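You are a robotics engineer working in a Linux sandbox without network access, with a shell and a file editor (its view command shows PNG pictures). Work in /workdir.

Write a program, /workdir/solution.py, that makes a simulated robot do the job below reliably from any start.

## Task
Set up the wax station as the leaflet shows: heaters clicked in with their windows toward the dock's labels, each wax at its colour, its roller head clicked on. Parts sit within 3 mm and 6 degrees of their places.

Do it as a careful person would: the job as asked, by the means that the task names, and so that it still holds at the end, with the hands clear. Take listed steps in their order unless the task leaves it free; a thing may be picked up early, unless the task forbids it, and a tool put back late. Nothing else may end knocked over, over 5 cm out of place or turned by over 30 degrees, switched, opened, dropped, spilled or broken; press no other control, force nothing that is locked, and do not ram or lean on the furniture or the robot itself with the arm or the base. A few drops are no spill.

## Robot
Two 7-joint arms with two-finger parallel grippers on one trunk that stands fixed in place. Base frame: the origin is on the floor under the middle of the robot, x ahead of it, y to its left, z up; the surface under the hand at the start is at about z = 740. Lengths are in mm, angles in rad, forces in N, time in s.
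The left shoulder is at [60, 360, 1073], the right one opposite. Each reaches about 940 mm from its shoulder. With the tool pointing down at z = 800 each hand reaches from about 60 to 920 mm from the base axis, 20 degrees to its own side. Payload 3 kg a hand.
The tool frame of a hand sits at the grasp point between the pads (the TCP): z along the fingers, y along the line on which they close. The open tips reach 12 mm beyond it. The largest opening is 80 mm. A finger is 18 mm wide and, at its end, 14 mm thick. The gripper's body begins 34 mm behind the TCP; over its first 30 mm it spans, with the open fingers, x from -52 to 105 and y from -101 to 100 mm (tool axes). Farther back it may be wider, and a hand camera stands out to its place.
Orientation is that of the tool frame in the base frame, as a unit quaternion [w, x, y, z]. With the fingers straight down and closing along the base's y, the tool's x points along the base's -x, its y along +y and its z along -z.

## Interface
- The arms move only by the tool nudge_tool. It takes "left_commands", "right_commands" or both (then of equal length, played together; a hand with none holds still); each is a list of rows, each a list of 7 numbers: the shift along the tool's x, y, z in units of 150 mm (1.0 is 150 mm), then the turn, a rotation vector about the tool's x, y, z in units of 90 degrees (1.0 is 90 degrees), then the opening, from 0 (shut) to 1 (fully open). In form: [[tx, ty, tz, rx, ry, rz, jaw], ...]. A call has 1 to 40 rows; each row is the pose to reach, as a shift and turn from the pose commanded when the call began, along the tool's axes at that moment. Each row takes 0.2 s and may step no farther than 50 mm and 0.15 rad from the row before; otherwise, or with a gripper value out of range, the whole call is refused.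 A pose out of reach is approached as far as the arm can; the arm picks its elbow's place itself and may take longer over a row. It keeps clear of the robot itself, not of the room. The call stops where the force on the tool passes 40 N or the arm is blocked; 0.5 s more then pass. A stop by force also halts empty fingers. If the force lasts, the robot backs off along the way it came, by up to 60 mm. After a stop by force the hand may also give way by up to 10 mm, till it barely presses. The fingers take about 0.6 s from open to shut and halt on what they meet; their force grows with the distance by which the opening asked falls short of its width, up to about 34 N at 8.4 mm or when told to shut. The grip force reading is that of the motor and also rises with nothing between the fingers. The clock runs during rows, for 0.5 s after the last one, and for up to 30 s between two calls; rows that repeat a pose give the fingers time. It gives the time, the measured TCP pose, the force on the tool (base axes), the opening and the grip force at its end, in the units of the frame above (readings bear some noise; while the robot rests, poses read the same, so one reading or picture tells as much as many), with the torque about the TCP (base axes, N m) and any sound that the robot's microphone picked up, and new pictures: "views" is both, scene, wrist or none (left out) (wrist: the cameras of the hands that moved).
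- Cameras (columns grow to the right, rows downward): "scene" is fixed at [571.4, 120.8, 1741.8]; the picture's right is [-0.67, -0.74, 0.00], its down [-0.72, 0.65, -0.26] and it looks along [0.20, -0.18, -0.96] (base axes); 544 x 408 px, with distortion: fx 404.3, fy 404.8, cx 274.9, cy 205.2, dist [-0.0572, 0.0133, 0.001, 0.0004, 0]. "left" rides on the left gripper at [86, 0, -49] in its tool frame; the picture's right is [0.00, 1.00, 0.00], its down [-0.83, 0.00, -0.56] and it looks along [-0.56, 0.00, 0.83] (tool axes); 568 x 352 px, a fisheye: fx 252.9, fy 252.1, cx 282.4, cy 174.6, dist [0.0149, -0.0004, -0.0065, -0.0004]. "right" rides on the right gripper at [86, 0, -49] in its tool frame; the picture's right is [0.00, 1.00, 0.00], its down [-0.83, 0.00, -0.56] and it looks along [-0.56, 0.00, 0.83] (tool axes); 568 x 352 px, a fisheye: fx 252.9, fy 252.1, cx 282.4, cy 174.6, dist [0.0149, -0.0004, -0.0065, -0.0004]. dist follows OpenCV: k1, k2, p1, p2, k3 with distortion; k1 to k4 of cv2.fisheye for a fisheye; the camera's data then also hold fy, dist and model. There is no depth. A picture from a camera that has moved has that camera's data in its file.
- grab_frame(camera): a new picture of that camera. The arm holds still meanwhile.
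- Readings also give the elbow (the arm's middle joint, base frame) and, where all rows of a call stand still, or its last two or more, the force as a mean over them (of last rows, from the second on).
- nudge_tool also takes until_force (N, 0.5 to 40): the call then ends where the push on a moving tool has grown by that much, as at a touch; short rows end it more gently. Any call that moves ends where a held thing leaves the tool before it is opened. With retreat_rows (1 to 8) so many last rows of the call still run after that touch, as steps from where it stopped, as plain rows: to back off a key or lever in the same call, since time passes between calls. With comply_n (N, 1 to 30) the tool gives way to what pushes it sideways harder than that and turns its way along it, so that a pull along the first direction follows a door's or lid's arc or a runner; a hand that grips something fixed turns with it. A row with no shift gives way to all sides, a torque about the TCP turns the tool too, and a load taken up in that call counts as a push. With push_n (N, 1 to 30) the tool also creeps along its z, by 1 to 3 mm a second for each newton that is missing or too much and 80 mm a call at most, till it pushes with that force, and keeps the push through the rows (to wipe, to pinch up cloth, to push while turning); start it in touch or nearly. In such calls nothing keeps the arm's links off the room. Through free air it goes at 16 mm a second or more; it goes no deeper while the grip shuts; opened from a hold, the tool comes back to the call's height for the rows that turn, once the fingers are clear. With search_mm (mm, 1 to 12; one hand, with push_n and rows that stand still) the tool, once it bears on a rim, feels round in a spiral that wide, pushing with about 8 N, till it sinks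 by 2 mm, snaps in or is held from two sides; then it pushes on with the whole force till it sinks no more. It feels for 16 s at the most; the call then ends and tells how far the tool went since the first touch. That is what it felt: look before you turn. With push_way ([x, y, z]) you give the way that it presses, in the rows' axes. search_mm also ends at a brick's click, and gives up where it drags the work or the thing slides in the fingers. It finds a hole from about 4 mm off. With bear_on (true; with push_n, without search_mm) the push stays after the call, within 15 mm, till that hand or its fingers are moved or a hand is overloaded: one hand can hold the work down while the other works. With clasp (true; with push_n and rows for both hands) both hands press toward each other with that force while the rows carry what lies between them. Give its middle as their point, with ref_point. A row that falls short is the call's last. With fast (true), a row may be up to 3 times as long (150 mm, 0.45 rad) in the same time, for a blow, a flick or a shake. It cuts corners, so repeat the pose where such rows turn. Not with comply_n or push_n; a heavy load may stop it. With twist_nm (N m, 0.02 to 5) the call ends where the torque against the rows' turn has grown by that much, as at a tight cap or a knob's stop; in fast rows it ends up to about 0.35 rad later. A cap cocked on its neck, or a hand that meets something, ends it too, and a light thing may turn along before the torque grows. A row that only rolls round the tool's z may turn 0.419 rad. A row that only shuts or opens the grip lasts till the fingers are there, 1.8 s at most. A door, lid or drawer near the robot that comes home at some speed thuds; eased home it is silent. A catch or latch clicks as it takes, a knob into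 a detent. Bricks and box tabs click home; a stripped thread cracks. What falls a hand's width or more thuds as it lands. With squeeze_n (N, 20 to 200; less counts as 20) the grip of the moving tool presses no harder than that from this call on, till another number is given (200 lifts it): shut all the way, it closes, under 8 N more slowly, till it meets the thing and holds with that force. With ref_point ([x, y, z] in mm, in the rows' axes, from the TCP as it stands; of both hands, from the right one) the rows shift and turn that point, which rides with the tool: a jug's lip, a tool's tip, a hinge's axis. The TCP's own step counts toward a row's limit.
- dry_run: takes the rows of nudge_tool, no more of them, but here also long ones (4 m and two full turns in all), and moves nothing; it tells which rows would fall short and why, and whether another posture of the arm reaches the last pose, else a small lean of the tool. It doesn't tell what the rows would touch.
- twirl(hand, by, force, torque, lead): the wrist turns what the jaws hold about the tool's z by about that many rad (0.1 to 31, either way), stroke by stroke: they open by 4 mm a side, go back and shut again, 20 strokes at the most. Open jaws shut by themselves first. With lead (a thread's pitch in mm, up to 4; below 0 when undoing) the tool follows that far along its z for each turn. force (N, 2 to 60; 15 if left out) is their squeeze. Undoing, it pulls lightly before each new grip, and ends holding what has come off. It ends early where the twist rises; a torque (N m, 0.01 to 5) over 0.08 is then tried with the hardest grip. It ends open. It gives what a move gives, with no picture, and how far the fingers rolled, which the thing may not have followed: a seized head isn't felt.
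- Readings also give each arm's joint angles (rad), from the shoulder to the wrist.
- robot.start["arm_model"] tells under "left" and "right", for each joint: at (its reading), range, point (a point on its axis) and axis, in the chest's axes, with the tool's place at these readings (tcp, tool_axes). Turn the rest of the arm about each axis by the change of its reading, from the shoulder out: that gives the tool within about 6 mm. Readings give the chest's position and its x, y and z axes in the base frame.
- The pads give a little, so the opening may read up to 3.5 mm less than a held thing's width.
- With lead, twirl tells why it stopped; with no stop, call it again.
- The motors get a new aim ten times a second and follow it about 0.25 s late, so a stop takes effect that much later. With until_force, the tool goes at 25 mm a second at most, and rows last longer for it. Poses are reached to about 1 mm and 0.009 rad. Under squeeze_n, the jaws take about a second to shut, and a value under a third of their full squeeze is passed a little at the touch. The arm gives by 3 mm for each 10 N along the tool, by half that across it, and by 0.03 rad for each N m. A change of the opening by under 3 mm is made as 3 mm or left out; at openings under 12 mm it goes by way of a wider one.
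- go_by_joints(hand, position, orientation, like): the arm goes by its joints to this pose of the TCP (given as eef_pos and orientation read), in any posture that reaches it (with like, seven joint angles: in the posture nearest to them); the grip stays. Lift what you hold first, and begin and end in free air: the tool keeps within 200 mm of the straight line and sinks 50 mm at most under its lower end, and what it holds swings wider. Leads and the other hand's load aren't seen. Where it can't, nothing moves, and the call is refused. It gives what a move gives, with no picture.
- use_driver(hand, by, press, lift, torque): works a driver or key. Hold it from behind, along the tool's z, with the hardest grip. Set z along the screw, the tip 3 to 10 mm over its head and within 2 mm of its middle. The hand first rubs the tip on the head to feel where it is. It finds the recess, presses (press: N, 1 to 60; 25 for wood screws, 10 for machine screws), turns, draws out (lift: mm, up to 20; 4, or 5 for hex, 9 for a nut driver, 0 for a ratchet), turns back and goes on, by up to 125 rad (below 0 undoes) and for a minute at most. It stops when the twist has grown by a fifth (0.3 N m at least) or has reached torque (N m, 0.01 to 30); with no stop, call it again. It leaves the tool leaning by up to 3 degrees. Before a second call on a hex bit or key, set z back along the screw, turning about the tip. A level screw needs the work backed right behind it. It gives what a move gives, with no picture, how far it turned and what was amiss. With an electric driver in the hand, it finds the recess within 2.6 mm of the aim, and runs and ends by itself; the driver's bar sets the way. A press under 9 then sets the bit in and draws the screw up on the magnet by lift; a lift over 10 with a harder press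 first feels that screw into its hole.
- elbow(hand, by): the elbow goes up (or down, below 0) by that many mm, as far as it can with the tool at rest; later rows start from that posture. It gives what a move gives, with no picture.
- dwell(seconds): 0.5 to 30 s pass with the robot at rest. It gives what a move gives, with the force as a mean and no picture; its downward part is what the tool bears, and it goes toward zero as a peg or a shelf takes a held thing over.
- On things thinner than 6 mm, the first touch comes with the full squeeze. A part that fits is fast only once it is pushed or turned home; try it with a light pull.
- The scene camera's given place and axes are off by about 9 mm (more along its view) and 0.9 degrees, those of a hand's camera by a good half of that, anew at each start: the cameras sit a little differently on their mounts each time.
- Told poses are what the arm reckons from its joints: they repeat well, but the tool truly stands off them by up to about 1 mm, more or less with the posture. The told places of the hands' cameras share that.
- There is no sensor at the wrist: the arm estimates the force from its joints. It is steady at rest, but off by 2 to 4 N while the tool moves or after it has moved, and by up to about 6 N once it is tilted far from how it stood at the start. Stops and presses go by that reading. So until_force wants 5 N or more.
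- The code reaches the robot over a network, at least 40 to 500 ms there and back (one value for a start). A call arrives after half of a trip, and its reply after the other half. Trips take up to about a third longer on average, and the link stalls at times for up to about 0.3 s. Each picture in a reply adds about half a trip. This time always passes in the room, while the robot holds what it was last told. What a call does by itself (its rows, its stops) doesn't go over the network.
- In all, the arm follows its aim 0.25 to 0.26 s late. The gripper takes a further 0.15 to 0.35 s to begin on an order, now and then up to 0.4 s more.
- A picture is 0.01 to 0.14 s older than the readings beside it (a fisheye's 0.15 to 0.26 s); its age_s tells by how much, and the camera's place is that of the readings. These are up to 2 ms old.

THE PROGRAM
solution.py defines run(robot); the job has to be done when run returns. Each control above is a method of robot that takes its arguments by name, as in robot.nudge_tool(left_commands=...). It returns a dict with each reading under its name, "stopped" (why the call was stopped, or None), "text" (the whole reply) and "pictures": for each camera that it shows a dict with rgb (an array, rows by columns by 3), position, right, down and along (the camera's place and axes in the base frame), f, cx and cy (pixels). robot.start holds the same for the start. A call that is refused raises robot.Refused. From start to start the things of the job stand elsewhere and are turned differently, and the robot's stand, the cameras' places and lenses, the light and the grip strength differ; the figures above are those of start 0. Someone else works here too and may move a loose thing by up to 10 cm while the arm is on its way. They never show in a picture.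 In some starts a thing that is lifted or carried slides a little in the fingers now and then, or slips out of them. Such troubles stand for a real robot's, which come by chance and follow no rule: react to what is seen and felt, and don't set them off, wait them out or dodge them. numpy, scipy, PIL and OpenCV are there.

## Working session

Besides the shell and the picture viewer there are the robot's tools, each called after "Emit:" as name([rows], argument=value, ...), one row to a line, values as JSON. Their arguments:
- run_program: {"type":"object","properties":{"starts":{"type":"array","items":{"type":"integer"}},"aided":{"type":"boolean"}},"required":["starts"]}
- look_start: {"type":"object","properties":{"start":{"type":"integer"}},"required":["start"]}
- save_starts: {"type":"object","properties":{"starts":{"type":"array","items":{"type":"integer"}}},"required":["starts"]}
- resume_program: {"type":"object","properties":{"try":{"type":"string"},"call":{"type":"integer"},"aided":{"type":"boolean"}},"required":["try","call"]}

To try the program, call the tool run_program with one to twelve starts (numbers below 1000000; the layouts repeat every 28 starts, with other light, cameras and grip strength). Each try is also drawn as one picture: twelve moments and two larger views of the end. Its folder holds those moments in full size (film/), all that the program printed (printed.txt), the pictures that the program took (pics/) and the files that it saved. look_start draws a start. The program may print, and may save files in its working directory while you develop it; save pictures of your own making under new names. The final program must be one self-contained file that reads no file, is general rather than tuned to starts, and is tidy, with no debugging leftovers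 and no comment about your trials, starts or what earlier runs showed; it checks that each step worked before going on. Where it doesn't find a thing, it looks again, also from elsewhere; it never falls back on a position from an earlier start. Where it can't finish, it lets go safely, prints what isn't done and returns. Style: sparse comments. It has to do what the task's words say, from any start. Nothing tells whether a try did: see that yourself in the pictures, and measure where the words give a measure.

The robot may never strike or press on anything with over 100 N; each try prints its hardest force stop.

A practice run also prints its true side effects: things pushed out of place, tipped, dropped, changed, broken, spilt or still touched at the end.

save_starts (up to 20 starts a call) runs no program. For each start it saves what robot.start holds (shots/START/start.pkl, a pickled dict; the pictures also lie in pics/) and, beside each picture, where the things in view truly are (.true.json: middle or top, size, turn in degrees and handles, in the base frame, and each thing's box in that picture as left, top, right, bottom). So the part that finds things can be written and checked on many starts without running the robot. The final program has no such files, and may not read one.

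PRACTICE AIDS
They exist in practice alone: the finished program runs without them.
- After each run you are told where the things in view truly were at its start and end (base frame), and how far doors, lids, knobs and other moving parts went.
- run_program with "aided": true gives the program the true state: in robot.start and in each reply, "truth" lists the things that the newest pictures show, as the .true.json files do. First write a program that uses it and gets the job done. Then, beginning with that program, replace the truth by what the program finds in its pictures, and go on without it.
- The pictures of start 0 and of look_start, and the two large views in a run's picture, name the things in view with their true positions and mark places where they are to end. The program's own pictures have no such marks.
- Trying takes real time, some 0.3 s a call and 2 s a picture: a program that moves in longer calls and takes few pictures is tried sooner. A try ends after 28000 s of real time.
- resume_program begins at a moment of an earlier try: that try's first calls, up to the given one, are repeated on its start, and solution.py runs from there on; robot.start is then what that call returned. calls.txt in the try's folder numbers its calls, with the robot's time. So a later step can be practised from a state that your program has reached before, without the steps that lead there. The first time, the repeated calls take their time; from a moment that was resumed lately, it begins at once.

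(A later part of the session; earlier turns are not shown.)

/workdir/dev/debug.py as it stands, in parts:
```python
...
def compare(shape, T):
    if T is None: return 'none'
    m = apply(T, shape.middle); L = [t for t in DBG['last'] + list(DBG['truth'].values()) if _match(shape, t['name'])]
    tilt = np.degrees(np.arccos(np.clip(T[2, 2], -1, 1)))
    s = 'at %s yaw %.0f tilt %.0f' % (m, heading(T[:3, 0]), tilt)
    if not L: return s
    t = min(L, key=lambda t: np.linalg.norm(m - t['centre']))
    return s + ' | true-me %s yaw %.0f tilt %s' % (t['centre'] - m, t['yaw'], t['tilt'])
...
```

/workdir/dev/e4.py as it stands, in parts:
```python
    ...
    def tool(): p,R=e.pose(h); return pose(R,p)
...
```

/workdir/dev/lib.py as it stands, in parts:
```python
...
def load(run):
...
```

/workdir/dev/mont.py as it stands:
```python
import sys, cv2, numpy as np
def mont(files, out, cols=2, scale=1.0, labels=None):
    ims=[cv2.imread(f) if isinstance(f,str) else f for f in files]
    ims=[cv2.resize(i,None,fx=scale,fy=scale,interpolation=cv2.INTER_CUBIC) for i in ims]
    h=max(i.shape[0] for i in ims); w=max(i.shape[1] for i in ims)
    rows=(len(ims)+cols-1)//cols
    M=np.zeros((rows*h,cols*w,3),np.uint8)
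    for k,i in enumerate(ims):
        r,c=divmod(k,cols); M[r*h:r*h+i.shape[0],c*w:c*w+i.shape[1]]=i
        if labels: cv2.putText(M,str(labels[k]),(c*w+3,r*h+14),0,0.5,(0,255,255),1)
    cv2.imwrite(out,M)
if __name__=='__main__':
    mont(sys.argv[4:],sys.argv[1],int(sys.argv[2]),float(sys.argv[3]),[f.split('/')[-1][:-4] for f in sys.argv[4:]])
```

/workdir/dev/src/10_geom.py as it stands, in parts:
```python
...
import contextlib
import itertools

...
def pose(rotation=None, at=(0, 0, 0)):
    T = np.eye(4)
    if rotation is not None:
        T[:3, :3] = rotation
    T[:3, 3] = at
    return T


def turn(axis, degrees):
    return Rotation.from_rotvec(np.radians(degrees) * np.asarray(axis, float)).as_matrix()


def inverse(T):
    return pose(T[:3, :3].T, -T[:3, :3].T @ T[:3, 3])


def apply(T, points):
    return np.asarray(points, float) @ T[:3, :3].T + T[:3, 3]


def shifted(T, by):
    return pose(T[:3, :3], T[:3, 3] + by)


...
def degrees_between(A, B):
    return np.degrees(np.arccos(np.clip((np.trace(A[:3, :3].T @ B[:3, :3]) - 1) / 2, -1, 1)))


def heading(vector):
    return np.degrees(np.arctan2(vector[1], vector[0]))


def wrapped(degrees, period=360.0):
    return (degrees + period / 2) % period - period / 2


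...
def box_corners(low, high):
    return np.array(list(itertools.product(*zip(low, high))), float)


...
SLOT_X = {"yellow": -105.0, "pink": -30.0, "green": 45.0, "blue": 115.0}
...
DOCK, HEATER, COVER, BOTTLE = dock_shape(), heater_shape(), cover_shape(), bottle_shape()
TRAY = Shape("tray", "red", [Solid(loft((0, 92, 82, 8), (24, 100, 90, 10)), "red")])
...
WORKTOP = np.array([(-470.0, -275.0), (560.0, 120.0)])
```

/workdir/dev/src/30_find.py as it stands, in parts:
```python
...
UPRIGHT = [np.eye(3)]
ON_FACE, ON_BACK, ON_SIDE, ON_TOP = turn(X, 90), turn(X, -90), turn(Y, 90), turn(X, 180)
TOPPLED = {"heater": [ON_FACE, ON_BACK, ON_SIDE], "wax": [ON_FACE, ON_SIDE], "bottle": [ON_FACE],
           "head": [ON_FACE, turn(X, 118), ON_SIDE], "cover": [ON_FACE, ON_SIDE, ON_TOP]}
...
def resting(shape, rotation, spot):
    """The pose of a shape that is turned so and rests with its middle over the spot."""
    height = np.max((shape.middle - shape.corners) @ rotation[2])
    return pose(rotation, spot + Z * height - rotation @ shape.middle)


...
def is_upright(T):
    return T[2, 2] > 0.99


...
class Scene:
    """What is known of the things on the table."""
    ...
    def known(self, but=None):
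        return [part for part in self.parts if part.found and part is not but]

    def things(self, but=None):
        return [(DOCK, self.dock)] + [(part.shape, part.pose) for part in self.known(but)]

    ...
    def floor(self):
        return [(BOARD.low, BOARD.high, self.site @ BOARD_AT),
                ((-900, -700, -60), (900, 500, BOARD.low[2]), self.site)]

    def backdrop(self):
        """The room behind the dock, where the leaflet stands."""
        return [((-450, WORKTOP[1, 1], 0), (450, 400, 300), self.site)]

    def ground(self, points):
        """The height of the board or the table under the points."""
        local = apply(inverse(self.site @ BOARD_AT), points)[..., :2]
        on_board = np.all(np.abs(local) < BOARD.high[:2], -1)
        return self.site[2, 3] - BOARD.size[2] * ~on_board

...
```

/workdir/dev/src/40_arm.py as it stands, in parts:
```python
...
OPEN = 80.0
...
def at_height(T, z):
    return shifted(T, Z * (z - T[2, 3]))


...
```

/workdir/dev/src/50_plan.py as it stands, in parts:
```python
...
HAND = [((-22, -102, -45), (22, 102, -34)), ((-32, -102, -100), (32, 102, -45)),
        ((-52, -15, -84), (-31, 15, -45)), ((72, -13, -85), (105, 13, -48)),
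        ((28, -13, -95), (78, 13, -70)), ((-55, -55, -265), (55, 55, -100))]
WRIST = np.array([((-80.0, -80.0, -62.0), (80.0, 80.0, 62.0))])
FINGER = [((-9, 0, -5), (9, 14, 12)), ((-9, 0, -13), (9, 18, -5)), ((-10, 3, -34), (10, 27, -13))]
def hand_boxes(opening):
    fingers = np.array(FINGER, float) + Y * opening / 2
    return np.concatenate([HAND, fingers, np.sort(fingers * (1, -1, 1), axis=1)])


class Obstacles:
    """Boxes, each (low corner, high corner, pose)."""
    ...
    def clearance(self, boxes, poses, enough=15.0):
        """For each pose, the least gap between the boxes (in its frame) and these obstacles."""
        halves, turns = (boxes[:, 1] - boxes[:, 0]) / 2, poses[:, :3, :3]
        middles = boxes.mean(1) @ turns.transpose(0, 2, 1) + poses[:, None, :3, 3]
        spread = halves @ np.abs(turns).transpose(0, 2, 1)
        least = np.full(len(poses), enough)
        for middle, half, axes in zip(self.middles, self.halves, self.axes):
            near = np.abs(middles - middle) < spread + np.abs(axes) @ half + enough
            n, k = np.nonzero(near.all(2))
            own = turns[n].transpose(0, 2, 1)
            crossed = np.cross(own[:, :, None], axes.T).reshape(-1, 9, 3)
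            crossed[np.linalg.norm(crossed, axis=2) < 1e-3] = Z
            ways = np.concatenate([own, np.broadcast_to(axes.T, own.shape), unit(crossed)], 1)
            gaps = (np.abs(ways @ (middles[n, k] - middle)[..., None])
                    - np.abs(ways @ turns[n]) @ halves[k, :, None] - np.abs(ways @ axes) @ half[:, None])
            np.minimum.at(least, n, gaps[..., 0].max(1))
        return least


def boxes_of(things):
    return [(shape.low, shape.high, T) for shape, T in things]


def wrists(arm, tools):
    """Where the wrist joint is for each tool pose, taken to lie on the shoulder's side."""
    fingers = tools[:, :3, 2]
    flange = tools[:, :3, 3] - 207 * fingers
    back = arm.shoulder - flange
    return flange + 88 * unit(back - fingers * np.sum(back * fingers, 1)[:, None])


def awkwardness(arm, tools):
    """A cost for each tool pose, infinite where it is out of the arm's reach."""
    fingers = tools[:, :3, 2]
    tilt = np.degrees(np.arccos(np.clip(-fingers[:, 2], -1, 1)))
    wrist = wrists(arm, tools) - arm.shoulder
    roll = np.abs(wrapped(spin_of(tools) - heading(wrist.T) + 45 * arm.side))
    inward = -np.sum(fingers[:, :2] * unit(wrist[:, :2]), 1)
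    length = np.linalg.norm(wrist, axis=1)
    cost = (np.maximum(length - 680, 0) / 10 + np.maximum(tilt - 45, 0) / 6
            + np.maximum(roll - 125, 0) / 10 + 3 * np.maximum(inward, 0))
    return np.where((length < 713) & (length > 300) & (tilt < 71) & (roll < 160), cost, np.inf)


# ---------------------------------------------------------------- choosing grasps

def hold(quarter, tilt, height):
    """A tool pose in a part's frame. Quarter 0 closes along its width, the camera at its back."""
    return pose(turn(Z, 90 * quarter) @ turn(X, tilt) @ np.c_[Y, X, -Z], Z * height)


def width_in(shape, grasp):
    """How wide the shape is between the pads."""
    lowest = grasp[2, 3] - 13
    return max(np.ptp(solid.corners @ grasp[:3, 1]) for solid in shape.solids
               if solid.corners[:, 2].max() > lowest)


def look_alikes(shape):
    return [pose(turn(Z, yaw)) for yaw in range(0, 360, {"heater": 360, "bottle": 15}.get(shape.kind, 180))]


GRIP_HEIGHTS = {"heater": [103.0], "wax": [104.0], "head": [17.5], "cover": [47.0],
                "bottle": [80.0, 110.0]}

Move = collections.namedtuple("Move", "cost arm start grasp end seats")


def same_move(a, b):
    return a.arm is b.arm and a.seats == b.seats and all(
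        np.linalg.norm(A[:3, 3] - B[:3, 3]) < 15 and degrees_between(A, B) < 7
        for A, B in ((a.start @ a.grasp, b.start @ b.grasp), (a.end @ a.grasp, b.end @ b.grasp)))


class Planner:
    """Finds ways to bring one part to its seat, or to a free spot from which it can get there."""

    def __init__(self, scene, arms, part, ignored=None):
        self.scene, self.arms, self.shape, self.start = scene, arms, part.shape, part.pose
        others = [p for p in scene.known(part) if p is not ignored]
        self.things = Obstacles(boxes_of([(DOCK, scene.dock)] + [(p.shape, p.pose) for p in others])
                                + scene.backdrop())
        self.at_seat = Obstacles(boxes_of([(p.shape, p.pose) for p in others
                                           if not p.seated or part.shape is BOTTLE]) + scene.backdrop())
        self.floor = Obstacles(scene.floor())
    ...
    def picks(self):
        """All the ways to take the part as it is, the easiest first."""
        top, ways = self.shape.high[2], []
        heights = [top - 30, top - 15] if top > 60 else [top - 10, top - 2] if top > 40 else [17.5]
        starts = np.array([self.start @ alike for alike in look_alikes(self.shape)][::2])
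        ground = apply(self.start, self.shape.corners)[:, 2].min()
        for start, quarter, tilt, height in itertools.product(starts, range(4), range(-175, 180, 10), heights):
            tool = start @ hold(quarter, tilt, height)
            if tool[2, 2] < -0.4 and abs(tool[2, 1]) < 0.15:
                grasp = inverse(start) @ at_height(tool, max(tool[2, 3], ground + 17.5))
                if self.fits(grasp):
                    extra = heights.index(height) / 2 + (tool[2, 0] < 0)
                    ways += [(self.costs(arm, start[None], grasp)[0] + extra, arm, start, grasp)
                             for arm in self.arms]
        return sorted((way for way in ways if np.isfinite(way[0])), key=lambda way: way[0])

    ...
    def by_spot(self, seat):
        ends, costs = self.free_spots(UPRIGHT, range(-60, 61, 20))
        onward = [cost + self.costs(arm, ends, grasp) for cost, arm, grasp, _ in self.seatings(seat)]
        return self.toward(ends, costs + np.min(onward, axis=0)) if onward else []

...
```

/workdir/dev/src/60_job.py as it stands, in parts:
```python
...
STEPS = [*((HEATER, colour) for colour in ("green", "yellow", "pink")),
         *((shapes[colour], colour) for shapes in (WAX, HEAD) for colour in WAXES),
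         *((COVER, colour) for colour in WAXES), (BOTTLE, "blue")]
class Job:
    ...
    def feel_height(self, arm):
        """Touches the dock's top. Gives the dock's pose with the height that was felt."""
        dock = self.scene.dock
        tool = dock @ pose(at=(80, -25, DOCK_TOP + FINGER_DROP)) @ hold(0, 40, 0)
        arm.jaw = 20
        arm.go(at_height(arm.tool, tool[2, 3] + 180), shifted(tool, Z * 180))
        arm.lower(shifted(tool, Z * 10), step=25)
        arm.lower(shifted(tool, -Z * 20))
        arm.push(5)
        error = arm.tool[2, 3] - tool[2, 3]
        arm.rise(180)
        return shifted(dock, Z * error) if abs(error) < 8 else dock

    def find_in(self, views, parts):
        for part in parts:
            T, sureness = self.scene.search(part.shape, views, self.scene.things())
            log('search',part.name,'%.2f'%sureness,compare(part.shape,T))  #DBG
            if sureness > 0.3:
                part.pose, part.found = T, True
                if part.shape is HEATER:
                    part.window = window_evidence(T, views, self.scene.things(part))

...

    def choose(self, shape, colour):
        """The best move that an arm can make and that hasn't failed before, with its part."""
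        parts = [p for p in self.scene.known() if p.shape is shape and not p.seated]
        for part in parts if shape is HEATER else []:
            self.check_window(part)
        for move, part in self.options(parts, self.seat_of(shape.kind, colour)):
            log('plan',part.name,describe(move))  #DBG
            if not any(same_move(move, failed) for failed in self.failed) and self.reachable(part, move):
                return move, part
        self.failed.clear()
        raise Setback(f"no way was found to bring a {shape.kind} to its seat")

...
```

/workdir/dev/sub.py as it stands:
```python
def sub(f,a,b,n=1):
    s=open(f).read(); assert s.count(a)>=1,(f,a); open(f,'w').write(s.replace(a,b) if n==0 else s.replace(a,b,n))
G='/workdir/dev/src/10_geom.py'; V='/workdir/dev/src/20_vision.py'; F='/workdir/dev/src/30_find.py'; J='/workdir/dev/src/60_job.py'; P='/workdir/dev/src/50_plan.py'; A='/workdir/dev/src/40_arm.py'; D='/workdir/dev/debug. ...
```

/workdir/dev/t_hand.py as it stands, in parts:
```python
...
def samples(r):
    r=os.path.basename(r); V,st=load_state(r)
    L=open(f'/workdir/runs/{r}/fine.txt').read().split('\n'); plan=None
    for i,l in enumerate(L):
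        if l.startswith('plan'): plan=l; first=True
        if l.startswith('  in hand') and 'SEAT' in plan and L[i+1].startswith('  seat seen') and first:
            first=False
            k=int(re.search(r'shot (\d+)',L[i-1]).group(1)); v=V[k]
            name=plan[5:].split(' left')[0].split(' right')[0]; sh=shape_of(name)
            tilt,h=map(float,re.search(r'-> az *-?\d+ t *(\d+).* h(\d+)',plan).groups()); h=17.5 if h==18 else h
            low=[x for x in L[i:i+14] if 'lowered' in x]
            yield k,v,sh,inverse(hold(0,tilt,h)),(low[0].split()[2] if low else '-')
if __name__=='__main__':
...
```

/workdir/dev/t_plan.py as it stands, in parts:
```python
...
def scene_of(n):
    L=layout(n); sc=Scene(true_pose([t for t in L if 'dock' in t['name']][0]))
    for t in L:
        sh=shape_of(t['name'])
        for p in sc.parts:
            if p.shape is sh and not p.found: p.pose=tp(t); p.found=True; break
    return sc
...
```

```bash
cd /workdir; cat >> dev/lib.py <<'EOF'
class FakeArm(Arm):
    def __init__(s,n):
        s.name=n; s.side=1 if n=='left' else -1; s.shoulder=np.array([60.,360*s.side,1073])
arms=[FakeArm('left'),FakeArm('right')]
def scene_from(run,n):
    st=pickle.load(open(f'/workdir/runs/{run}/state_{n}.pk','rb')); sc=Scene(st['site']); sc.dock=st['dock']
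    for p,d in zip(sc.parts,st['parts']): p.__dict__.update(d)
    return sc
EOF
python3 - <<'EOF'
import pickle
s=pickle.load(open('/workdir/shots/0/start.pkl','rb'))
print(s['arm_model']['right']['range'])
exec(open('/workdir/dev/lib.py').read())
for run,n in (('021_start312',139),('021_start323',131)):
    sc=scene_from(run,n)
    for p in sc.known():
        if not p.seated and p.pose[1,3]<-100: print('  ',p.name,compare(p.shape,p.pose),p.pose[:3,2])
    p=sc.parts[1]; pl=Planner(sc,arms,p); seat=sc.dock@pose(at=(-105,5,26))
    pk=pl.picks(); print(p.name,len(pk))
    for c,a,st,g in pk:
        T=st@g; print('    %s %.1f az %.0f t %.0f h%.0f'%(a.name,c,heading(T[:3,2]),np.degrees(np.arccos(-T[2,2])),g[2,3]),T[2,0]>0,'part tilt %.0f'%np.degrees(np.arccos(-g[2,2])))
    print(len(pl.by_spot(seat)))
EOF
```

```text
[[-2.86234, 2.86234], [-1.72788, 1.72788], [-2.86234, 2.86234], [0.10472, 3.03687], [-2.86234, 2.86234], [-0.57596, 3.12414], [-3.64774, 2.07694]]
   scrap tray at [ 886.08 -375.77  752.8 ] yaw 90 tilt 0 [0. 0. 1.]
   honey wax at [ 723.41 -376.62  752.23] yaw -37 tilt 91 [-0.6  -0.8  -0.01]
   rose wax at [ 856.71 -241.83  806.8 ] yaw 93 tilt 0 [0. 0. 1.]
   aloe wax at [ 697.67 -273.77  806.8 ] yaw 29 tilt 0 [0. 0. 1.]
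   oil bottle at [ 670.37 -139.53  804.8 ] yaw -90 tilt 0 [0. 0. 1.]
honey wax 0
0
   scrap tray at [ 884.91 -374.47  751.7 ] yaw 90 tilt 0 [0. 0. 1.]
   honey wax at [ 705.1  -384.25  751.44] yaw -36 tilt 91 [-0.59 -0.81 -0.01]
   rose wax at [ 847.72 -233.23  805.7 ] yaw 93 tilt 0 [0. 0. 1.]
   aloe wax at [ 611.54 -366.2   751.39] yaw -18 tilt 90 [-0.31 -0.95 -0.01]
   oil bottle at [ 663.21 -132.39  803.7 ] yaw -90 tilt 0 [0. 0. 1.]
honey wax 0
0
```

```bash
cd /workdir; for r in runs/01* runs/02*; do [ -f $r/fine.txt ] && awk -v r=${r##*/} '/^plan/{p=$2" "$3" "$4} /left the tool|thud/{print r, p, "|", $0}' $r/fine.txt | sed 's/F \[.*op / op /; s/q \[[^]]*\]//; s/  */ /g; s/; the commanded.*//; s/stopped in//' | cut -c1-190; done
```

```text
010_start26 heater right c3.0 | r 17 {} jaw 0 -> [674.5 269.7 940. ] off [-138.8 298.8 -38.4] 8.0 op 31.3 104.4  row 4 (right hand): the held thing left the tool
010_start26 heater right c3.0 | SETBACK the right arm was stopped:  row 4 (right hand): the held thing left the tool
010_start26 honey wax right | r 10 {} jaw 0 -> [ 762.5 -234.4 947.6] off [130.1 -13.1 -30.8] 5.9 op 0.0 297.2  row 4 (right hand): the held thing left the tool
010_start26 honey wax right | SETBACK the right arm was stopped:  row 4 (right hand): the held thing left the tool
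011_start26 | r 3 {} jaw 0 -> [ 762.2 -233.8 878.1] off [-0.2 0.8 0. ] 0.4 op 38.4 300.0  row 3 (right hand): the held thing left the tool
017_start1 green roller head | l 3 {} jaw 58 -> [843.4 27.1 913.2] off [0.1 0. 0.3] 0.0 op 57.8 835.9 thud
017_start1 cover left c0.9 | l 1 {} jaw 0 -> [846. 178.2 958.4] off [ 0.2 0.5 -0.3] 0.5 op 55.8 887.4 thud
017_start1 oil bottle right | r 3 {} jaw 44 -> [781.5 -37.7 952.7] off [ 0.1 -0.2 -0.1] 0.0 op 43.7 1124.2 thud
020_start280 heater left c0.7 | l 7 {} jaw 0 -> [852.7 228.7 879.9] off [ -0.2 -0.4 -20.6] 0.2 op 20.6 238.0  row 5 (left hand): the held thing left the tool
020_start291 aloe wax right | r 7 {} jaw 0 -> [ 650.8 -328.3 891.4] off [ -0.1 -0.2 -11.3] 0.1 op 16.3 522.2  row 6 (right hand): the held thing left the tool
021_start312 pink roller head | l 3 {} jaw 51 -> [859.9 51.2 882.5] off [ 0. -0.1 0.1] 0.0 op 51.0 424.0 thud
021_start315 cover left c0.7 | l 3 {} jaw 61 -> [859.7 123.5 943.5] off [ 0. -0.3 0.1] 0.3 op 60.8 888.7 thud
021_start329 cover right c0.6 | r 24 {} jaw 0 -> [735.2 -68.5 968.1] off [ 12.1 -70.6 0.1] 132.6 op 50.8 715.2  row 7 (right hand): the held thing left the tool
021_start334 heater right c2.8 | r 18 {} jaw 0 -> [709.4 188.5 982.6] off [-102.7 217.2 0.7] 5.9 op 0.0 149.6  row 8 (right hand): the held thing left the tool
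021_start334 yellow roller head | l 13 {} jaw 0 -> [664.6 61. 932.7] off [-152.2 -59.9 0.5] 4.4 op 35.8 609.8  row 6 (left hand): the held thing left the tool
```

```bash
cd /workdir; for r in runs/01[2-9]* runs/02*; do [ -f $r/fine.txt ] && grep -v '^    [lr[]' $r/fine.txt | awk -v r=${r##*/} '/before grip/{b=$0} /doubt/{d=d $0} /^plan/{d=""} /aren.t where/{print r, substr(b,15,60), "|", d; f=1; next} f&&/^search/{print "      ->", $0} /^plan/{f=0}' | sed 's/  */ /g' | cut -c1-170; done
```

```text
020_start282 heater 0.84 moved [0.1 0.3 0. ] at [850. 251.6 798.2] yaw - | doubt heater -0.62 0.23
 -> search heater 0.17 at [772.5 249.5 798.2] yaw 176 tilt 0
 -> search heater 0.67 at [760.5 237.9 798.2] yaw -94 tilt 0
021_start311 cover 0.00 moved [-0.5 -0.3 0. ] at [725. 156.8 772. ] yaw | 
 -> search cover 0.72 at [763.3 198.4 772. ] yaw 102 tilt 0
021_start315 rose wax 0.07 moved [-4.8 -0.1 0. ] at [ 849.8 -243.2 805. | 
 -> search rose wax 0.65 at [ 871.7 -242. 805.9] yaw 94 tilt 0
021_start315 rose wax 0.07 moved [-4.8 0.4 0. ] at [ 866.9 -241.6 805. | 
 -> search rose wax 0.77 at [ 889.1 -240.8 805.9] yaw 94 tilt 0
```

```bash
cd /workdir; cp -r dev/src dev/src_021; cat > /tmp/e1.py <<'EOF'
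exec(open('/workdir/dev/sub.py').read())
sub(P,'''    length = np.linalg.norm(wrist, axis=1)
    cost = (np.maximum(length - 680, 0) / 10 + np.maximum(tilt - 45, 0) / 6
            + np.maximum(roll - 125, 0) / 10 + 3 * np.maximum(inward, 0))
    return np.where((length < 713) & (length > 300) & (tilt < 71) & (roll < 160), cost, np.inf)
''','''    length = np.linalg.norm(wrist, axis=1)
    # The forearm dips from a raised elbow, and the wrist bends up from it only a little.
    dip = (np.arccos(np.minimum((FOREARM ** 2 + length ** 2 - UPPER_ARM ** 2) / (2 * FOREARM * length), 1))
           - np.arcsin(wrist[:, 2] / length) + np.radians(12))
    bend = np.degrees(np.arcsin(np.cos(dip) * fingers[:, 2] - np.sin(dip) * inward))
    cost = (np.maximum(length - 680, 0) / 10 + np.maximum(tilt - 45, 0) / 6 + np.maximum(bend - 10, 0) / 6
            + np.maximum(roll - 125, 0) / 10 + 3 * np.maximum(inward, 0))
    return np.where((length < 713) & (length > 300) & (tilt < 71) & (bend < 24) & (roll < 160), cost, np.inf)
''')
sub(P,'''WRIST = np''','''UPPER_ARM, FOREARM = 326.6, 392.8
WRIST = np''')
sub(P,'''        ground = apply(self.start, self.shape.corners)[:, 2].min()
''','')
sub(P,'''                grasp = inverse(start) @ at_height(tool, max(tool[2, 3], ground + 17.5))
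''','''                ground = self.scene.ground(apply(tool, [(0, -45, 12), (0, 45, 12)])).max()
                grasp = inverse(start) @ at_height(tool, max(tool[2, 3], ground + 17.5))
''')
EOF
python3 /tmp/e1.py; cat > dev/t_top.py <<'EOF'
exec(open('/workdir/dev/t_plan.py').read().split("if __name__")[0])
def options(sc,part,seat):
    job=Job.__new__(Job); job.scene,job.arms=sc,arms
    return job.options([part],seat)
def setup(n,step,rng):
    sc=scene_of(n); d=sc.dock; H={'heater':18,'wax':26,'head':133.6,'cover':118,'bottle':18}
    for k,(sh,c) in enumerate(STEPS[:step+1]):
        p=[p for p in sc.parts if p.shape is sh and not p.seated][0]; seat=d@pose(at=(SLOT_X[c],5,H[sh.kind]))
        if k<step: p.pose,p.seated=seat,True
    for _ in range(500):
        t=rng.uniform(0,0.8); spot=p.pose[:3,3]*(1-t)+t*(seat[:3,3]-X*50)+np.r_[rng.normal(0,30,2),0]
        spot[2]=sc.ground(spot); posts=TOPPLED[sh.kind]; k=rng.integers(len(posts))
        T=resting(sh,turn(Z,rng.uniform(0,360))@posts[k],spot)
        if Obstacles(boxes_of(sc.things(p))).clearance(np.array([(sh.low,sh.high)]),T[None])[0]>1 and spot[0]>610: break
    p.pose=T
    return sc,p,seat,k
if __name__=='__main__':
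  for seed in range(int(sys.argv[1]),int(sys.argv[2])):
    rng=np.random.default_rng(seed); n=rng.integers(28); step=rng.integers(13)
    sc,p,seat,k=setup(n,step,rng); t0=time.time(); out=[]; m0=apply(inverse(sc.dock),apply(p.pose,p.shape.middle))[:2]
    for hop in range(6):
        o=next(options(sc,p,seat),None)
        if o is None: out.append('NO PLAN'); break
        m,q=o; out.append('%s%s%.0f'%(m.arm.name[0],'' if q is p else '('+q.shape.kind+')',m.cost)); q.pose=m.end
        if m.seats: break
    else: out.append('LOOP')
    print(seed,'L%d'%n,p.shape.kind,'post',k,m0.round(),' '.join(out),'%.0fs'%(time.time()-t0),flush=True)
EOF
(timeout 550 python3 dev/t_top.py 0 30 > /tmp/a.txt 2>&1 & timeout 550 python3 dev/t_top.py 30 60 > /tmp/b.txt 2>&1; wait); cat /tmp/a.txt /tmp/b.txt
```

```text
0 L23 head post 2 [-24. -96.] NO PLAN 2s
1 L13 head post 1 [-57. -90.] NO PLAN 2s
2 L23 wax post 1 [226. -89.] r(wax)0 NO PLAN 4s
3 L22 heater post 0 [-200.  -68.] l(heater)5 l6 l0 2s
4 L20 bottle post 0 [ 142. -162.] r13 0s
5 L18 cover post 0 [ -39. -119.] r(cover)1 r9 l1 2s
6 L12 head post 1 [ -54. -234.] NO PLAN 2s
7 L26 head post 2 [ -91. -152.] r6 r0 1s
8 L20 wax post 0 [263.  -8.] NO PLAN 2s
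9 L11 cover post 1 [  59. -153.] NO PLAN 1s
10 L21 bottle post 0 [ 145. -185.] r10 r14 2s
11 L3 heater post 0 [-256.  -91.] l5 l0 0s
12 L17 wax post 1 [306. -76.] r(wax)0 r(wax)0 r(wax)0 r(wax)0 r(wax)0 r(wax)0 LOOP 10s
13 L25 cover post 0 [ 83. -82.] NO PLAN 1s
14 L4 cover post 1 [  62. -156.] r(bottle)0 l1 l0 10s
15 L26 cover post 1 [ -79. -114.] NO PLAN 1s
16 L15 head post 0 [  34. -198.] NO PLAN 2s
17 L20 cover post 0 [  30. -100.] NO PLAN 1s
18 L25 wax post 1 [203. -59.] NO PLAN 2s
19 L16 wax post 1 [ 179. -138.] r8 r0 0s
20 L24 wax post 0 [270. -97.] NO PLAN 2s
21 L8 cover post 0 [ -67. -127.] r(cover)1 r9 l0 3s
22 L21 wax post 0 [234. -46.] r4 l0 1s
23 L1 cover post 1 [-134.  -90.] l(cover)0 l5 l1 2s
24 L10 wax post 1 [261.   7.] r10 l0 0s
25 L14 heater post 2 [-219.    5.] NO PLAN 1s
26 L24 head post 1 [  -5. -180.] NO PLAN 2s
27 L0 cover post 1 [-76. -72.] NO PLAN 2s
28 L18 cover post 0 [  45. -102.] r(bottle)0 l2 r0 10s
29 L26 heater post 2 [-193. -183.] NO PLAN 2s
30 L2 wax post 1 [185. -92.] NO PLAN 2s
31 L15 cover post 1 [ 80. -97.] NO PLAN 1s
32 L24 heater post 0 [-238.   -2.] NO PLAN 2s
33 L24 wax post 1 [ 209. -100.] r(bottle)0 l(bottle)0 l(bottle)0 l(bottle)0 l(bottle)0 l(bottle)0 LOOP 52s
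34 L1 heater post 2 [-191. -118.] NO PLAN 2s
35 L2 wax post 0 [236. -24.] NO PLAN 2s
36 L10 heater post 2 [-176.  -22.] NO PLAN 1s
37 L4 cover post 0 [-127. -120.] NO PLAN 2s
38 L6 head post 0 [ -57. -146.] NO PLAN 2s
39 L27 head post 2 [ -42. -128.] NO PLAN 2s
40 L15 cover post 1 [-130. -101.] NO PLAN 1s
41 L18 bottle post 0 [ 184. -143.] NO PLAN 2s
42 L2 cover post 2 [-26. -83.] NO PLAN 1s
43 L14 head post 1 [ -97. -212.] NO PLAN 2s
44 L18 heater post 0 [-237. -116.] l5 l0 0s
45 L25 head post 2 [  30. -140.] NO PLAN 2s
46 L14 cover post 0 [  65. -123.] NO PLAN 1s
47 L2 cover post 0 [ -50. -133.] NO PLAN 2s
48 L3 wax post 1 [ 246. -173.] r(bottle)1 r2 r0 9s
49 L1 wax post 1 [169. -14.] NO PLAN 1s
50 L21 cover post 1 [ -8. -87.] NO PLAN 1s
51 L10 bottle post 0 [ 111. -148.] r14 0s
52 L27 head post 1 [ -47. -131.] NO PLAN 2s
53 L21 heater post 1 [-233. -199.] l(heater)1 l(heater)1 l(heater)1 l(heater)1 l(heater)1 l(heater)1 LOOP 12s
54 L8 heater post 2 [-214.   19.] l6 l0 0s
55 L26 cover post 1 [-67. -77.] NO PLAN 1s
56 L10 cover post 1 [-110. -138.] NO PLAN 1s
57 L1 head post 2 [-119. -202.] r3 l0 1s
58 L14 wax post 1 [203.  -8.] NO PLAN 2s
59 L22 head post 0 [ -16. -231.] r4 r1 1s
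```

```bash
cd /workdir; python3 - <<'EOF'
s=open('dev/src/50_plan.py').read()
head=s[:s.index('# ---------------------------------------------------------------- choosing grasps')]
new='''# ---------------------------------------------------------------- choosing grasps

def hold(tilt, height):
    """A tool pose in a part's frame, closing along its width with the camera at its back."""
    return pose(turn(X, tilt) @ np.c_[Y, X, -Z], Z * height)


def width_in(shape, grasp):
    """How wide the shape is between the pads."""
    lowest = grasp[2, 3] - 13
    return np.ptp(np.vstack([solid.corners for solid in shape.solids
                             if solid.corners[:, 2].max() > lowest]) @ grasp[:3, 1])


def look_alikes(shape, count=24):
    count = {"heater": 1, "bottle": count}.get(shape.kind, 2)
    return np.array([pose(turn(Z, 360 * k / count)) for k in range(count)])


def fits(shape, grasp):
    own = Obstacles([(s.corners.min(0), s.corners.max(0), np.eye(4)) for s in shape.solids])
    return width_in(shape, grasp) < OPEN - 10 and own.clearance(np.array(HAND, float), grasp[None])[0] > 2


# The heights at which each kind is held for seating, and for shifting it about; the best first.
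SEATING_HEIGHTS = {"heater": [86.0, 103.0], "wax": [90.0], "head": [17.5], "cover": [47.0],
                   "bottle": [80.0, 110.0]}
SHIFTING_HEIGHTS = {"heater": [72, 88, 50], "wax": [80, 96, 55], "head": [11], "cover": [32, 15],
                    "bottle": [70, 45, 102]}


def shifting_grasps(shape):
    """Grasps from all round a shape, each with a cost."""
    quarters = {"heater": 4, "bottle": 1}.get(shape.kind, 2)
    axes = [(k / 2, pose(turn(Z, 90 * quarter), Z * height)) for quarter in range(quarters)
            for k, height in enumerate(SHIFTING_HEIGHTS[shape.kind])]
    axes += [(6, pose(turn(Y, angle), shape.middle)) for angle in (-90, 90)]
    grasps = [(cost, axis @ hold(tilt, 0) @ pose(at=-9 * Z))
              for cost, axis in axes for tilt in range(-175, 180, 10)]
    return [(cost, grasp) for cost, grasp in grasps if fits(shape, grasp)]


Move = collections.namedtuple("Move", "cost arm start grasp end seats")


def same_move(a, b):
    return a.arm is b.arm and a.seats == b.seats and all(
        np.linalg.norm(A[:3, 3] - B[:3, 3]) < 15 and degrees_between(A, B) < 7
        for A, B in ((a.start @ a.grasp, b.start @ b.grasp), (a.end @ a.grasp, b.end @ b.grasp)))


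class Planner:
    """Finds ways to bring one part to its seat, if need be by way of free spots on the table."""

    def __init__(self, scene, arms, part):
        self.scene, self.arms, self.part, self.shape = scene, arms, part, part.shape
        self.loose = [p for p in scene.known(part) if not p.seated and p.shape is not TRAY]
        self.things = self.obstacles(scene.known(part))
        self.floor = Obstacles(scene.floor())
        self.starts = part.pose @ look_alikes(self.shape)

    def obstacles(self, parts):
        things = [(DOCK, self.scene.dock)] + [(p.shape, p.pose) for p in parts]
        return Obstacles(boxes_of(things) + self.scene.backdrop())

    def costs(self, arm, poses, grasp, things=None, gape=12):
        """The cost of having the hand on the part at each of its poses."""
        tools = (poses @ grasp).reshape(-1, 4, 4)
        costs = np.full(len(tools), np.inf)
        open_ = np.flatnonzero((np.abs(tools[:, 2, 1]) < 0.15) & (tools[:, 2, 2] < -0.3))
        costs[open_] = awkwardness(arm, tools[open_]) + (tools[open_, 2, 0] < -0.1)
        boxes = hand_boxes(width_in(self.shape, grasp) + gape)
        for obstacles, least, weight in ((self.floor, 1.4, 0.0), (things or self.things, 2.5, 0.3)):
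            open_ = np.flatnonzero(np.isfinite(costs))
            gaps = arm_clearance(arm, obstacles, boxes, tools[open_])
            costs[open_] += np.where(gaps > least, weight * (15 - gaps), np.inf)
        return costs.reshape(poses.shape[:-2])

    def turning(self, start, ends):
        """A cost for turning the bottle, whose label should stay to the front."""
        turned = np.degrees(np.arctan2(ends[..., 1, 0], ends[..., 0, 0])) - heading(start[:3, 0])
        return np.abs(wrapped(turned, 180)) / 2 * (self.shape is BOTTLE and is_upright(start))

    def seatings(self, seat):
        """The grasps with which an arm can seat the part."""
        ends, heights = seat @ look_alikes(self.shape), SEATING_HEIGHTS[self.shape.kind]
        raised = np.array([shifted(end, Z * 110) for end in ends])
        for rank, height in enumerate(heights):
            # The highest grip is made to fit between the neighbours.
            snug = rank == len(heights) - 1 and self.shape is not BOTTLE
            things = self.obstacles(self.loose if snug else self.scene.known(self.part))
            for arm, tilt in itertools.product(self.arms, range(30, 60, 5)):
                grasp = hold(tilt, height)
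                costs = self.costs(arm, ends, grasp, things, 6) + awkwardness(arm, raised @ grasp)
                if np.isfinite(costs.min()) and fits(self.shape, grasp):
                    yield costs.min() + abs(tilt - 40) / 10 + 2 * rank, arm, grasp, ends[costs.argmin()]

    def direct(self, seat):
        moves = [Move(cost + more + self.turning(start, end), arm, start, grasp, end, True)
                 for cost, arm, grasp, end in self.seatings(seat)
                 for more, start in zip(self.costs(arm, self.starts, grasp), self.starts)]
        return sorted((m for m in moves if np.isfinite(m.cost)), key=lambda m: m.cost)

    @functools.cached_property
    def places(self):
        """Poses in which the part could be put down, a row of look-alikes for each, and their costs."""
        spots = self.scene.spots(15)
        local = apply(inverse(self.scene.site), spots)[:, :2]
        spots = spots[np.all((local > WORKTOP[0] + 50) & (local < (470, -60)), 1)]
        room = np.min([np.linalg.norm(np.maximum(np.abs(apply(inverse(T), spots) - shape.middle)
                                                 - shape.size / 2, 0)[:, :2], axis=1) - shape.size[2] / 3
                       for shape, T in self.scene.things(self.part)], axis=0)
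        chosen = []
        for spot in spots[np.argsort(-room)]:
            if all(np.linalg.norm(spot - other) > 55 for other in chosen):
                chosen.append(spot)
        lying = [] if is_upright(self.part.pose) else [p for p in TOPPLED[self.shape.kind] if p is not ON_TOP]
        poses = np.array([resting(self.shape, self.scene.site[:3, :3] @ turn(Z, yaw) @ posture, spot)
                          for postures, count, step in ((UPRIGHT, 36, 20), (lying, 18, 30))
                          for spot in chosen[:count] for posture in postures
                          for yaw in range(0, 360 // len(look_alikes(self.shape, 2)) if step == 20 else 360, step)])
        box = np.array([(self.shape.low, self.shape.high)])
        gaps = self.things.clearance(box, poses, 30.0)
        under = self.scene.ground(box_corners(*box[0] + ((-10,), (10,))) @ poses[:, :3, :3].transpose(0, 2, 1)
                                  + poses[:, None, :3, 3])
        good = (gaps > 12) & (np.ptp(under, axis=1) == 0)
        return poses[good, None] @ look_alikes(self.shape, 4), (30 - gaps[good]) / 10

    @functools.cached_property
    def holds(self):
        """Each arm with each grasp, and the cost of having that at each of the places."""
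        return [(cost, arm, grasp, self.costs(arm, self.places[0], grasp) + self.places[1][:, None] / 2)
                for cost, grasp in shifting_grasps(self.shape) for arm in self.arms]

    def remaining(self, seat):
        """For each place, the cost of getting from there to the seat."""
        places = self.places[0]
        left = np.full(len(places), np.inf)
        for cost, arm, grasp, _ in self.seatings(seat):
            left = np.minimum(left, cost + self.costs(arm, places, grasp).min(1))
        extra = np.array([[cost + 8] for cost, *_ in self.holds])
        table = np.array([costs.min(1) for *_, costs in self.holds])
        for _ in range(3):
            left = np.minimum(left, np.min(table + extra + np.min(table + left, 1, keepdims=True), 0))
        return left

    def toward(self, left, things=None):
        """For each way to take the part, the move to the place that leaves the least to do."""
        places, moves = self.places[0], []
        left = left + np.linalg.norm(places[:, 0, :3, 3] - self.part.pose[:3, 3], axis=1) / 200
        for cost, arm, grasp, costs in self.holds:
            picks = self.costs(arm, self.starts, grasp, things)
            start = self.starts[picks.argmin()]
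            total = cost + picks.min() + costs + left[:, None] + self.turning(start, places)
            if np.isfinite(total.min()):
                moves.append(Move(total.min(), arm, start, grasp, places.reshape(-1, 4, 4)[total.argmin()], False))
        return sorted(moves, key=lambda m: m.cost)

    def by_spot(self, seat):
        return self.toward(self.remaining(seat))

    def aside(self, point):
        """Moves that only take the part well away from a point."""
        places = self.places[0][:, 0]
        far = np.linalg.norm(places[:, :2, 3] - point[:2], axis=1) > 190
        return self.toward(np.where(far, 10 * (1 - places[:, 2, 2]), np.inf))

    def blockers(self, seat):
        """The loose things that keep the hand from the part, for the way that has the fewest."""
        fixed = self.obstacles([p for p in self.scene.known(self.part) if p not in self.loose])
        alone = [(p, Obstacles(boxes_of([(p.shape, p.pose)]))) for p in self.loose]
        ways = [[p for p, thing in alone if np.isinf(self.costs(move.arm, move.start, move.grasp, thing))]
                for move in self.toward(self.remaining(seat), fixed)[:40]]
        return list(dict.fromkeys(p for way in sorted(ways, key=len) for p in way))[:3]
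'''
head=head.replace('''def awkwardness(''','''def arm_clearance(arm, obstacles, boxes, tools, enough=15.0):
    """For each tool pose, how far the boxes and the wrist joint stay from the obstacles."""
    joints = np.tile(np.eye(4), (len(tools), 1, 1))
    joints[:, :3, 3] = wrists(arm, tools)
    return np.minimum(obstacles.clearance(boxes, tools, enough), obstacles.clearance(WRIST, joints, enough))


def awkwardness(''')
head=head.replace('''            n, k = np.nonzero(near.all(2))
''','''            n, k = np.nonzero(near.all(2))
            if not len(n):
                continue
''')
open('dev/src/50_plan.py','w').write(head+new)
exec(open('/workdir/dev/sub.py').read())
sub(G,'import itertools','import functools\nimport itertools')
sub(J,'hold(0, 40, 0)','hold(40, 0)')
s=open(J).read(); a=s.index("        for part in parts:\n            loose ="); b=s.index("    def choose(")
s=s[:a]+'''        for part, planner in planners:
            for other in planner.blockers(seat):
                for move in Planner(self.scene, self.arms, other).aside(part.pose[:3, 3])[:6]:
                    yield move, other

'''+s[b:]
open(J,'w').write(s)
EOF
sed -i 's/hold(0,tilt,h)/hold(tilt,h)/' dev/t_hand.py
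export OMP_NUM_THREADS=1; (timeout 560 python3 dev/t_top.py 0 20 > /tmp/a.txt 2>&1 & timeout 560 python3 dev/t_top.py 20 40 > /tmp/b.txt 2>&1; wait); cat /tmp/a.txt /tmp/b.txt
```

```text
0 L23 head post 2 [-24. -96.] r(cover)4 l12 l3 r0 5s
1 L13 head post 1 [-57. -90.] l(cover)3 l21 l3 l0 5s
2 L23 wax post 1 [226. -89.] r(wax)1 r9 l0 2s
3 L22 heater post 0 [-200.  -68.] l13 l2 l1 4s
4 L20 bottle post 0 [ 142. -162.] r14 0s
5 L18 cover post 0 [ -39. -119.] l14 r2 l0 3s
6 L12 head post 1 [ -54. -234.] l13 l3 l0 2s
7 L26 head post 2 [ -91. -152.] r8 r0 1s
8 L20 wax post 0 [263.  -8.] r(wax)1 r16 r4 l0 4s
9 L11 cover post 1 [  59. -153.] l12 l2 r0 3s
10 L21 bottle post 0 [ 145. -185.] r9 r14 1s
11 L3 heater post 0 [-256.  -91.] l4 l1 1s
12 L17 wax post 1 [306. -76.] r(wax)0 r11 r5 l0 4s
13 L25 cover post 0 [ 83. -82.] r17 r3 r0 3s
14 L4 cover post 1 [  62. -156.] l14 r1 l0 2s
15 L26 cover post 1 [ -79. -114.] l12 l2 l0 3s
16 L15 head post 0 [  34. -198.] r19 r5 l0 2s
17 L20 cover post 0 [  30. -100.] r14 r2 l0 3s
18 L25 wax post 1 [203. -59.] r11 r1 r0 2s
19 L16 wax post 1 [ 179. -138.] r8 r0 1s
20 L24 wax post 0 [270. -97.] r16 r5 l0 2s
21 L8 cover post 0 [ -67. -127.] l11 r2 l0 3s
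22 L21 wax post 0 [234. -46.] r5 l0 1s
23 L1 cover post 1 [-134.  -90.] l8 l1 1s
24 L10 wax post 1 [261.   7.] r8 l0 1s
25 L14 heater post 2 [-219.    5.] NO PLAN 2s
26 L24 head post 1 [  -5. -180.] l17 l4 l0 2s
27 L0 cover post 1 [-76. -72.] r20 l2 l0 3s
28 L18 cover post 0 [  45. -102.] l8 r0 2s
29 L26 heater post 2 [-193. -183.] l13 l2 r0 3s
30 L2 wax post 1 [185. -92.] r14 r4 l0 2s
31 L15 cover post 1 [ 80. -97.] r12 r3 l1 3s
32 L24 heater post 0 [-238.   -2.] l18 l5 l3 3s
33 L24 wax post 1 [ 209. -100.] r11 r1 r0 2s
34 L1 heater post 2 [-191. -118.] l(heater)1 l15 l2 l0 7s
35 L2 wax post 0 [236. -24.] r12 r4 l0 2s
36 L10 heater post 2 [-176.  -22.] NO PLAN 2s
37 L4 cover post 0 [-127. -120.] l13 l2 l1 2s
38 L6 head post 0 [ -57. -146.] r16 r6 l0 2s
39 L27 head post 2 [ -42. -128.] l15 l4 l1 2s
```

```bash
cd /workdir
python3 - <<'EOF'
s=open('dev/t_plan.py').read()
s=s[:s.index("if __name__")]+'''if __name__=='__main__':
  for n in map(int,sys.argv[1:]):
    sc=scene_of(n); d=sc.dock; H={'heater':18,'wax':26,'head':133.6,'cover':118,'bottle':18}; out=[]
    job=Job.__new__(Job); job.scene,job.arms=sc,arms
    for sh,c in STEPS:
        seat=d@pose(at=(SLOT_X[c],5,H[sh.kind])); o=[]
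        for hop in range(5):
            r=next(job.options([p for p in sc.parts if p.shape is sh and p.found and not p.seated],seat),None)
            if r is None: o.append('NOPLAN'); break
            m,p=r; o.append('%s%s%.0f%s'%(m.arm.name[0],'' if p.shape is sh else '('+p.shape.kind+')',m.cost,'h%.0f'%m.grasp[2,3] if m.seats and sh.kind in('heater','bottle') else '')); p.pose=m.end
            if m.seats: p.seated=True; break
        out.append('>'.join(o))
    print(n,' '.join(out),flush=True)
'''
open('dev/t_plan.py','w').write(s)
EOF
export OMP_NUM_THREADS=1; (timeout 560 python3 dev/t_top.py 40 200 > /tmp/a.txt 2>&1 & timeout 560 python3 dev/t_plan.py $(seq 0 27) > /tmp/b.txt 2>&1; wait); wc -l < /tmp/a.txt; grep "NO PLAN\|LOOP\|Error" /tmp/a.txt; cat /tmp/b.txt
```

```text
160
49 L1 wax post 1 [169. -14.] NO PLAN 1s
70 L18 wax post 0 [293.  47.] r(wax)1 r(wax)0 r(wax)0 r(wax)0 r(wax)0 r(wax)0 LOOP 11s
72 L26 cover post 1 [  41. -102.] l(bottle)0 l(bottle)0 l(bottle)0 l(bottle)0 l(bottle)0 l(bottle)0 LOOP 19s
83 L20 wax post 1 [128. -67.] r(wax)0 r(wax)0 r(wax)0 r(wax)0 r(wax)0 r(wax)0 LOOP 11s
89 L24 head post 2 [ -8. -72.] NO PLAN 1s
90 L18 wax post 1 [230.  45.] r(wax)0 r(wax)0 r(wax)0 r(wax)0 r(wax)0 r(wax)0 LOOP 11s
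116 L6 heater post 2 [-228.  -24.] NO PLAN 2s
124 L24 cover post 2 [  15. -106.] NO PLAN 3s
165 L16 head post 0 [-55. -74.] NO PLAN 1s
182 L21 heater post 2 [-214.   36.] NO PLAN 2s
0 r0h86 l1h86 l3h103 r2>l0 r2 r2>r0 l2 l1 r0 l2 r3 r0 r9h80
1 l2h86 l2h86 l2h103 r2>l0 r1>l0 r3 l3 l2 r1 l1 l1 r1>l0 r10h110
2 r1h86 l1h86 l2h103 r2>l0 r5 r1 l2 l0 r0 l0 r3 r1>r0 r12h110
3 l6h86 l1h86 l2h103 r1>l0 r6 r4>r0 l3 l1 r0 r1>l0 l3>l0 l2 r11h110
4 r3h86 l1h86 l2h103 r7>l0 r3>l0 r0 l2 l1 r0 l4 l4 r1>r0 r12h110
5 r0h86 l1h86 l3h103 r3>l1 r3 r4 l2 l1 r0 l2 l4 r(bottle)1>r0 r9h80
6 r0h86 l1h86 l3h103 r2>l0 r3 r0 l2 l1 r0 l2 r4>r1 r3 r9h80
7 r3h86 l1h86 l2h103 l5 r6 r3>r0 l2 l1 r0 l1 l0>l0 r1>r0 r12h110
8 r3h86 l1h86 l2h103 r2>l0 r3>l0 r1 l2 l1 r0 l0 r3>l0 l0>r0 r12h110
9 r0h86 l1h86 l3h103 r2>l0 r3 r0 l2 l1 r0 r1>l0 l4>r1 l0>r0 r9h80
10 r3h86 l1h86 l2h103 r3>l0 r2>l0 r5 l2 l1 r0 l2 l0 r1>r0 r12h110
11 r0h86 l0h86 l3h103 r7 r1 r2>r0 l2 l1 r0 l1 l10 r0>r0 r8h80
12 r3h86 l1h86 l2h103 l2 r3>l1 r1 l2 l1 r0 l2 l0 l2>r0 r12h110
13 r3h86 l1h86 l2h103 r4>l2 r6 r7 l3 l1 r0 l1 l1 l5>r0 r12h110
14 r3h86 l1h86 l2h103 r2>l1 r2>l0 r2 l2 l1 r0 l2 l0 r1>r0 r12h110
15 r4h86 l1h86 l2h103 r9>l1 r6 r2>r0 l3 l1 r0 l0 l7 l0>r0 r12h110
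16 r3h86 l1h86 l2h103 r2>l1 r2>l0 r5 l2 l1 r0 l2 l0 r1>r0 r12h110
17 r3h86 l1h86 l2h103 r3>l1 r4>l0 r1 l2 l0 r0 l1 l0>l0 l9 r12h110
18 r3h86 l1h86 l2h103 r1>l1 r3>l1 r0 l2 l1 r0 l2 l0 r1>r0 r12h110
19 r3h86 l1h86 l2h103 r2>l0 r2>l0 r5 l2 l1 r0 l2 l0 r1>r0 r12h110
20 r3h86 l1h86 l2h103 r2>l1 r3>l0 r3 l2 l1 r0 l0 l1 r1>r0 r12h110
21 r3h86 l1h86 l2h103 r10>r4>l0 r2>l0 r5 l2 l1 r0 l0 l1 r1>r0 r12h110
22 r0h86 l1h86 l2h103 r2>l0 r3 r2 l2 l0 r0 l2 l2 r1>r0 r9h80
23 r3h86 l1h86 l2h103 r2>l0 r3>l0 r5 l2 l1 r0 l0 l3>l0 r1>r0 r12h110
24 r1h86 l1h86 l2h103 r3>l0 r3 r3>r0 l2 l0 r0 l2 l3 r0>r0 r9h80
25 r3h86 l1h86 l2h103 r1>l1 r2>l0 r9 l2 l1 r0 l4 l4 r1>r0 r12h110
26 r3h86 l1h86 l2h103 r3>l0 r7 r0 l2 l0 r0 l2 l0 r1>r0 r12h110
27 r3h86 l1h86 l2h103 r3>l0 r2>l0 r5 l2 l1 r0 l1 l5 r1>r0 r12h110
```

```bash
cd /workdir; cat > /tmp/d.py <<'EOF'
__name__='x'
exec(open('/workdir/dev/t_top.py').read())
for seed in (70,72,83,90,124,165,49):
    rng=np.random.default_rng(seed); n=rng.integers(28); step=rng.integers(13)
    sc,p,seat,k=setup(n,step,rng); loc=lambda q:apply(inverse(sc.dock),apply(q.pose,q.shape.middle))[:2].round()
    print(seed,p.name,loc(p),'axis',(sc.dock[:3,:3].T@p.pose[:3,2]).round(1))
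    for hop in range(2):
        pl=Planner(sc,arms,p); B=pl.blockers(seat)
        print('   ',[(b.name,tuple(loc(b)),len(Planner(sc,arms,b).aside(p.pose[:3,3]))) for b in B],'finite',np.isfinite(pl.remaining(seat)).sum(),len(pl.places[0]))
        o=next(options(sc,p,seat),None)
        if not o: break
        o[1].pose=o[0].end
EOF
python3 /tmp/d.py | sed 's/np.float64//g'
```

```text
70 rose wax [293.  47.] axis [0.1 1.  0. ]
    [('aloe wax', ((300.0), (-66.0)), 51)] finite 420 422
    [('aloe wax', ((400.0), (-215.0)), 55)] finite 346 346
72 cover [  41. -102.] axis [-0.9 -0.4  0. ]
    [('cover', ((91.0), (-96.0)), 0), ('oil bottle', ((160.0), (-185.0)), 48)] finite 470 472
    [('cover', ((91.0), (-96.0)), 0), ('oil bottle', ((220.0), (-215.0)), 48)] finite 465 465
83 rose wax [128. -67.] axis [1.  0.1 0. ]
    [('aloe wax', ((267.0), (-84.0)), 53), ('oil bottle', ((160.0), (-185.0)), 48)] finite 385 389
    [('aloe wax', ((280.0), (-95.0)), 47), ('oil bottle', ((160.0), (-185.0)), 48)] finite 385 389
90 rose wax [230.  45.] axis [ 0.9 -0.4  0. ]
    [('aloe wax', ((300.0), (-66.0)), 51)] finite 420 422
    [('aloe wax', ((280.0), (-110.0)), 43)] finite 400 402
124 cover [  15. -106.] axis [ 0. -0. -1.]
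    [('cover', ((66.0), (-105.0)), 0)] finite 466 466
165 yellow roller head [-55. -74.] axis [ 0.3 -1.   0. ]
    [] finite 550 641
49 rose wax [169. -14.] axis [-0.1  1.   0. ]
    [] finite 404 408
```

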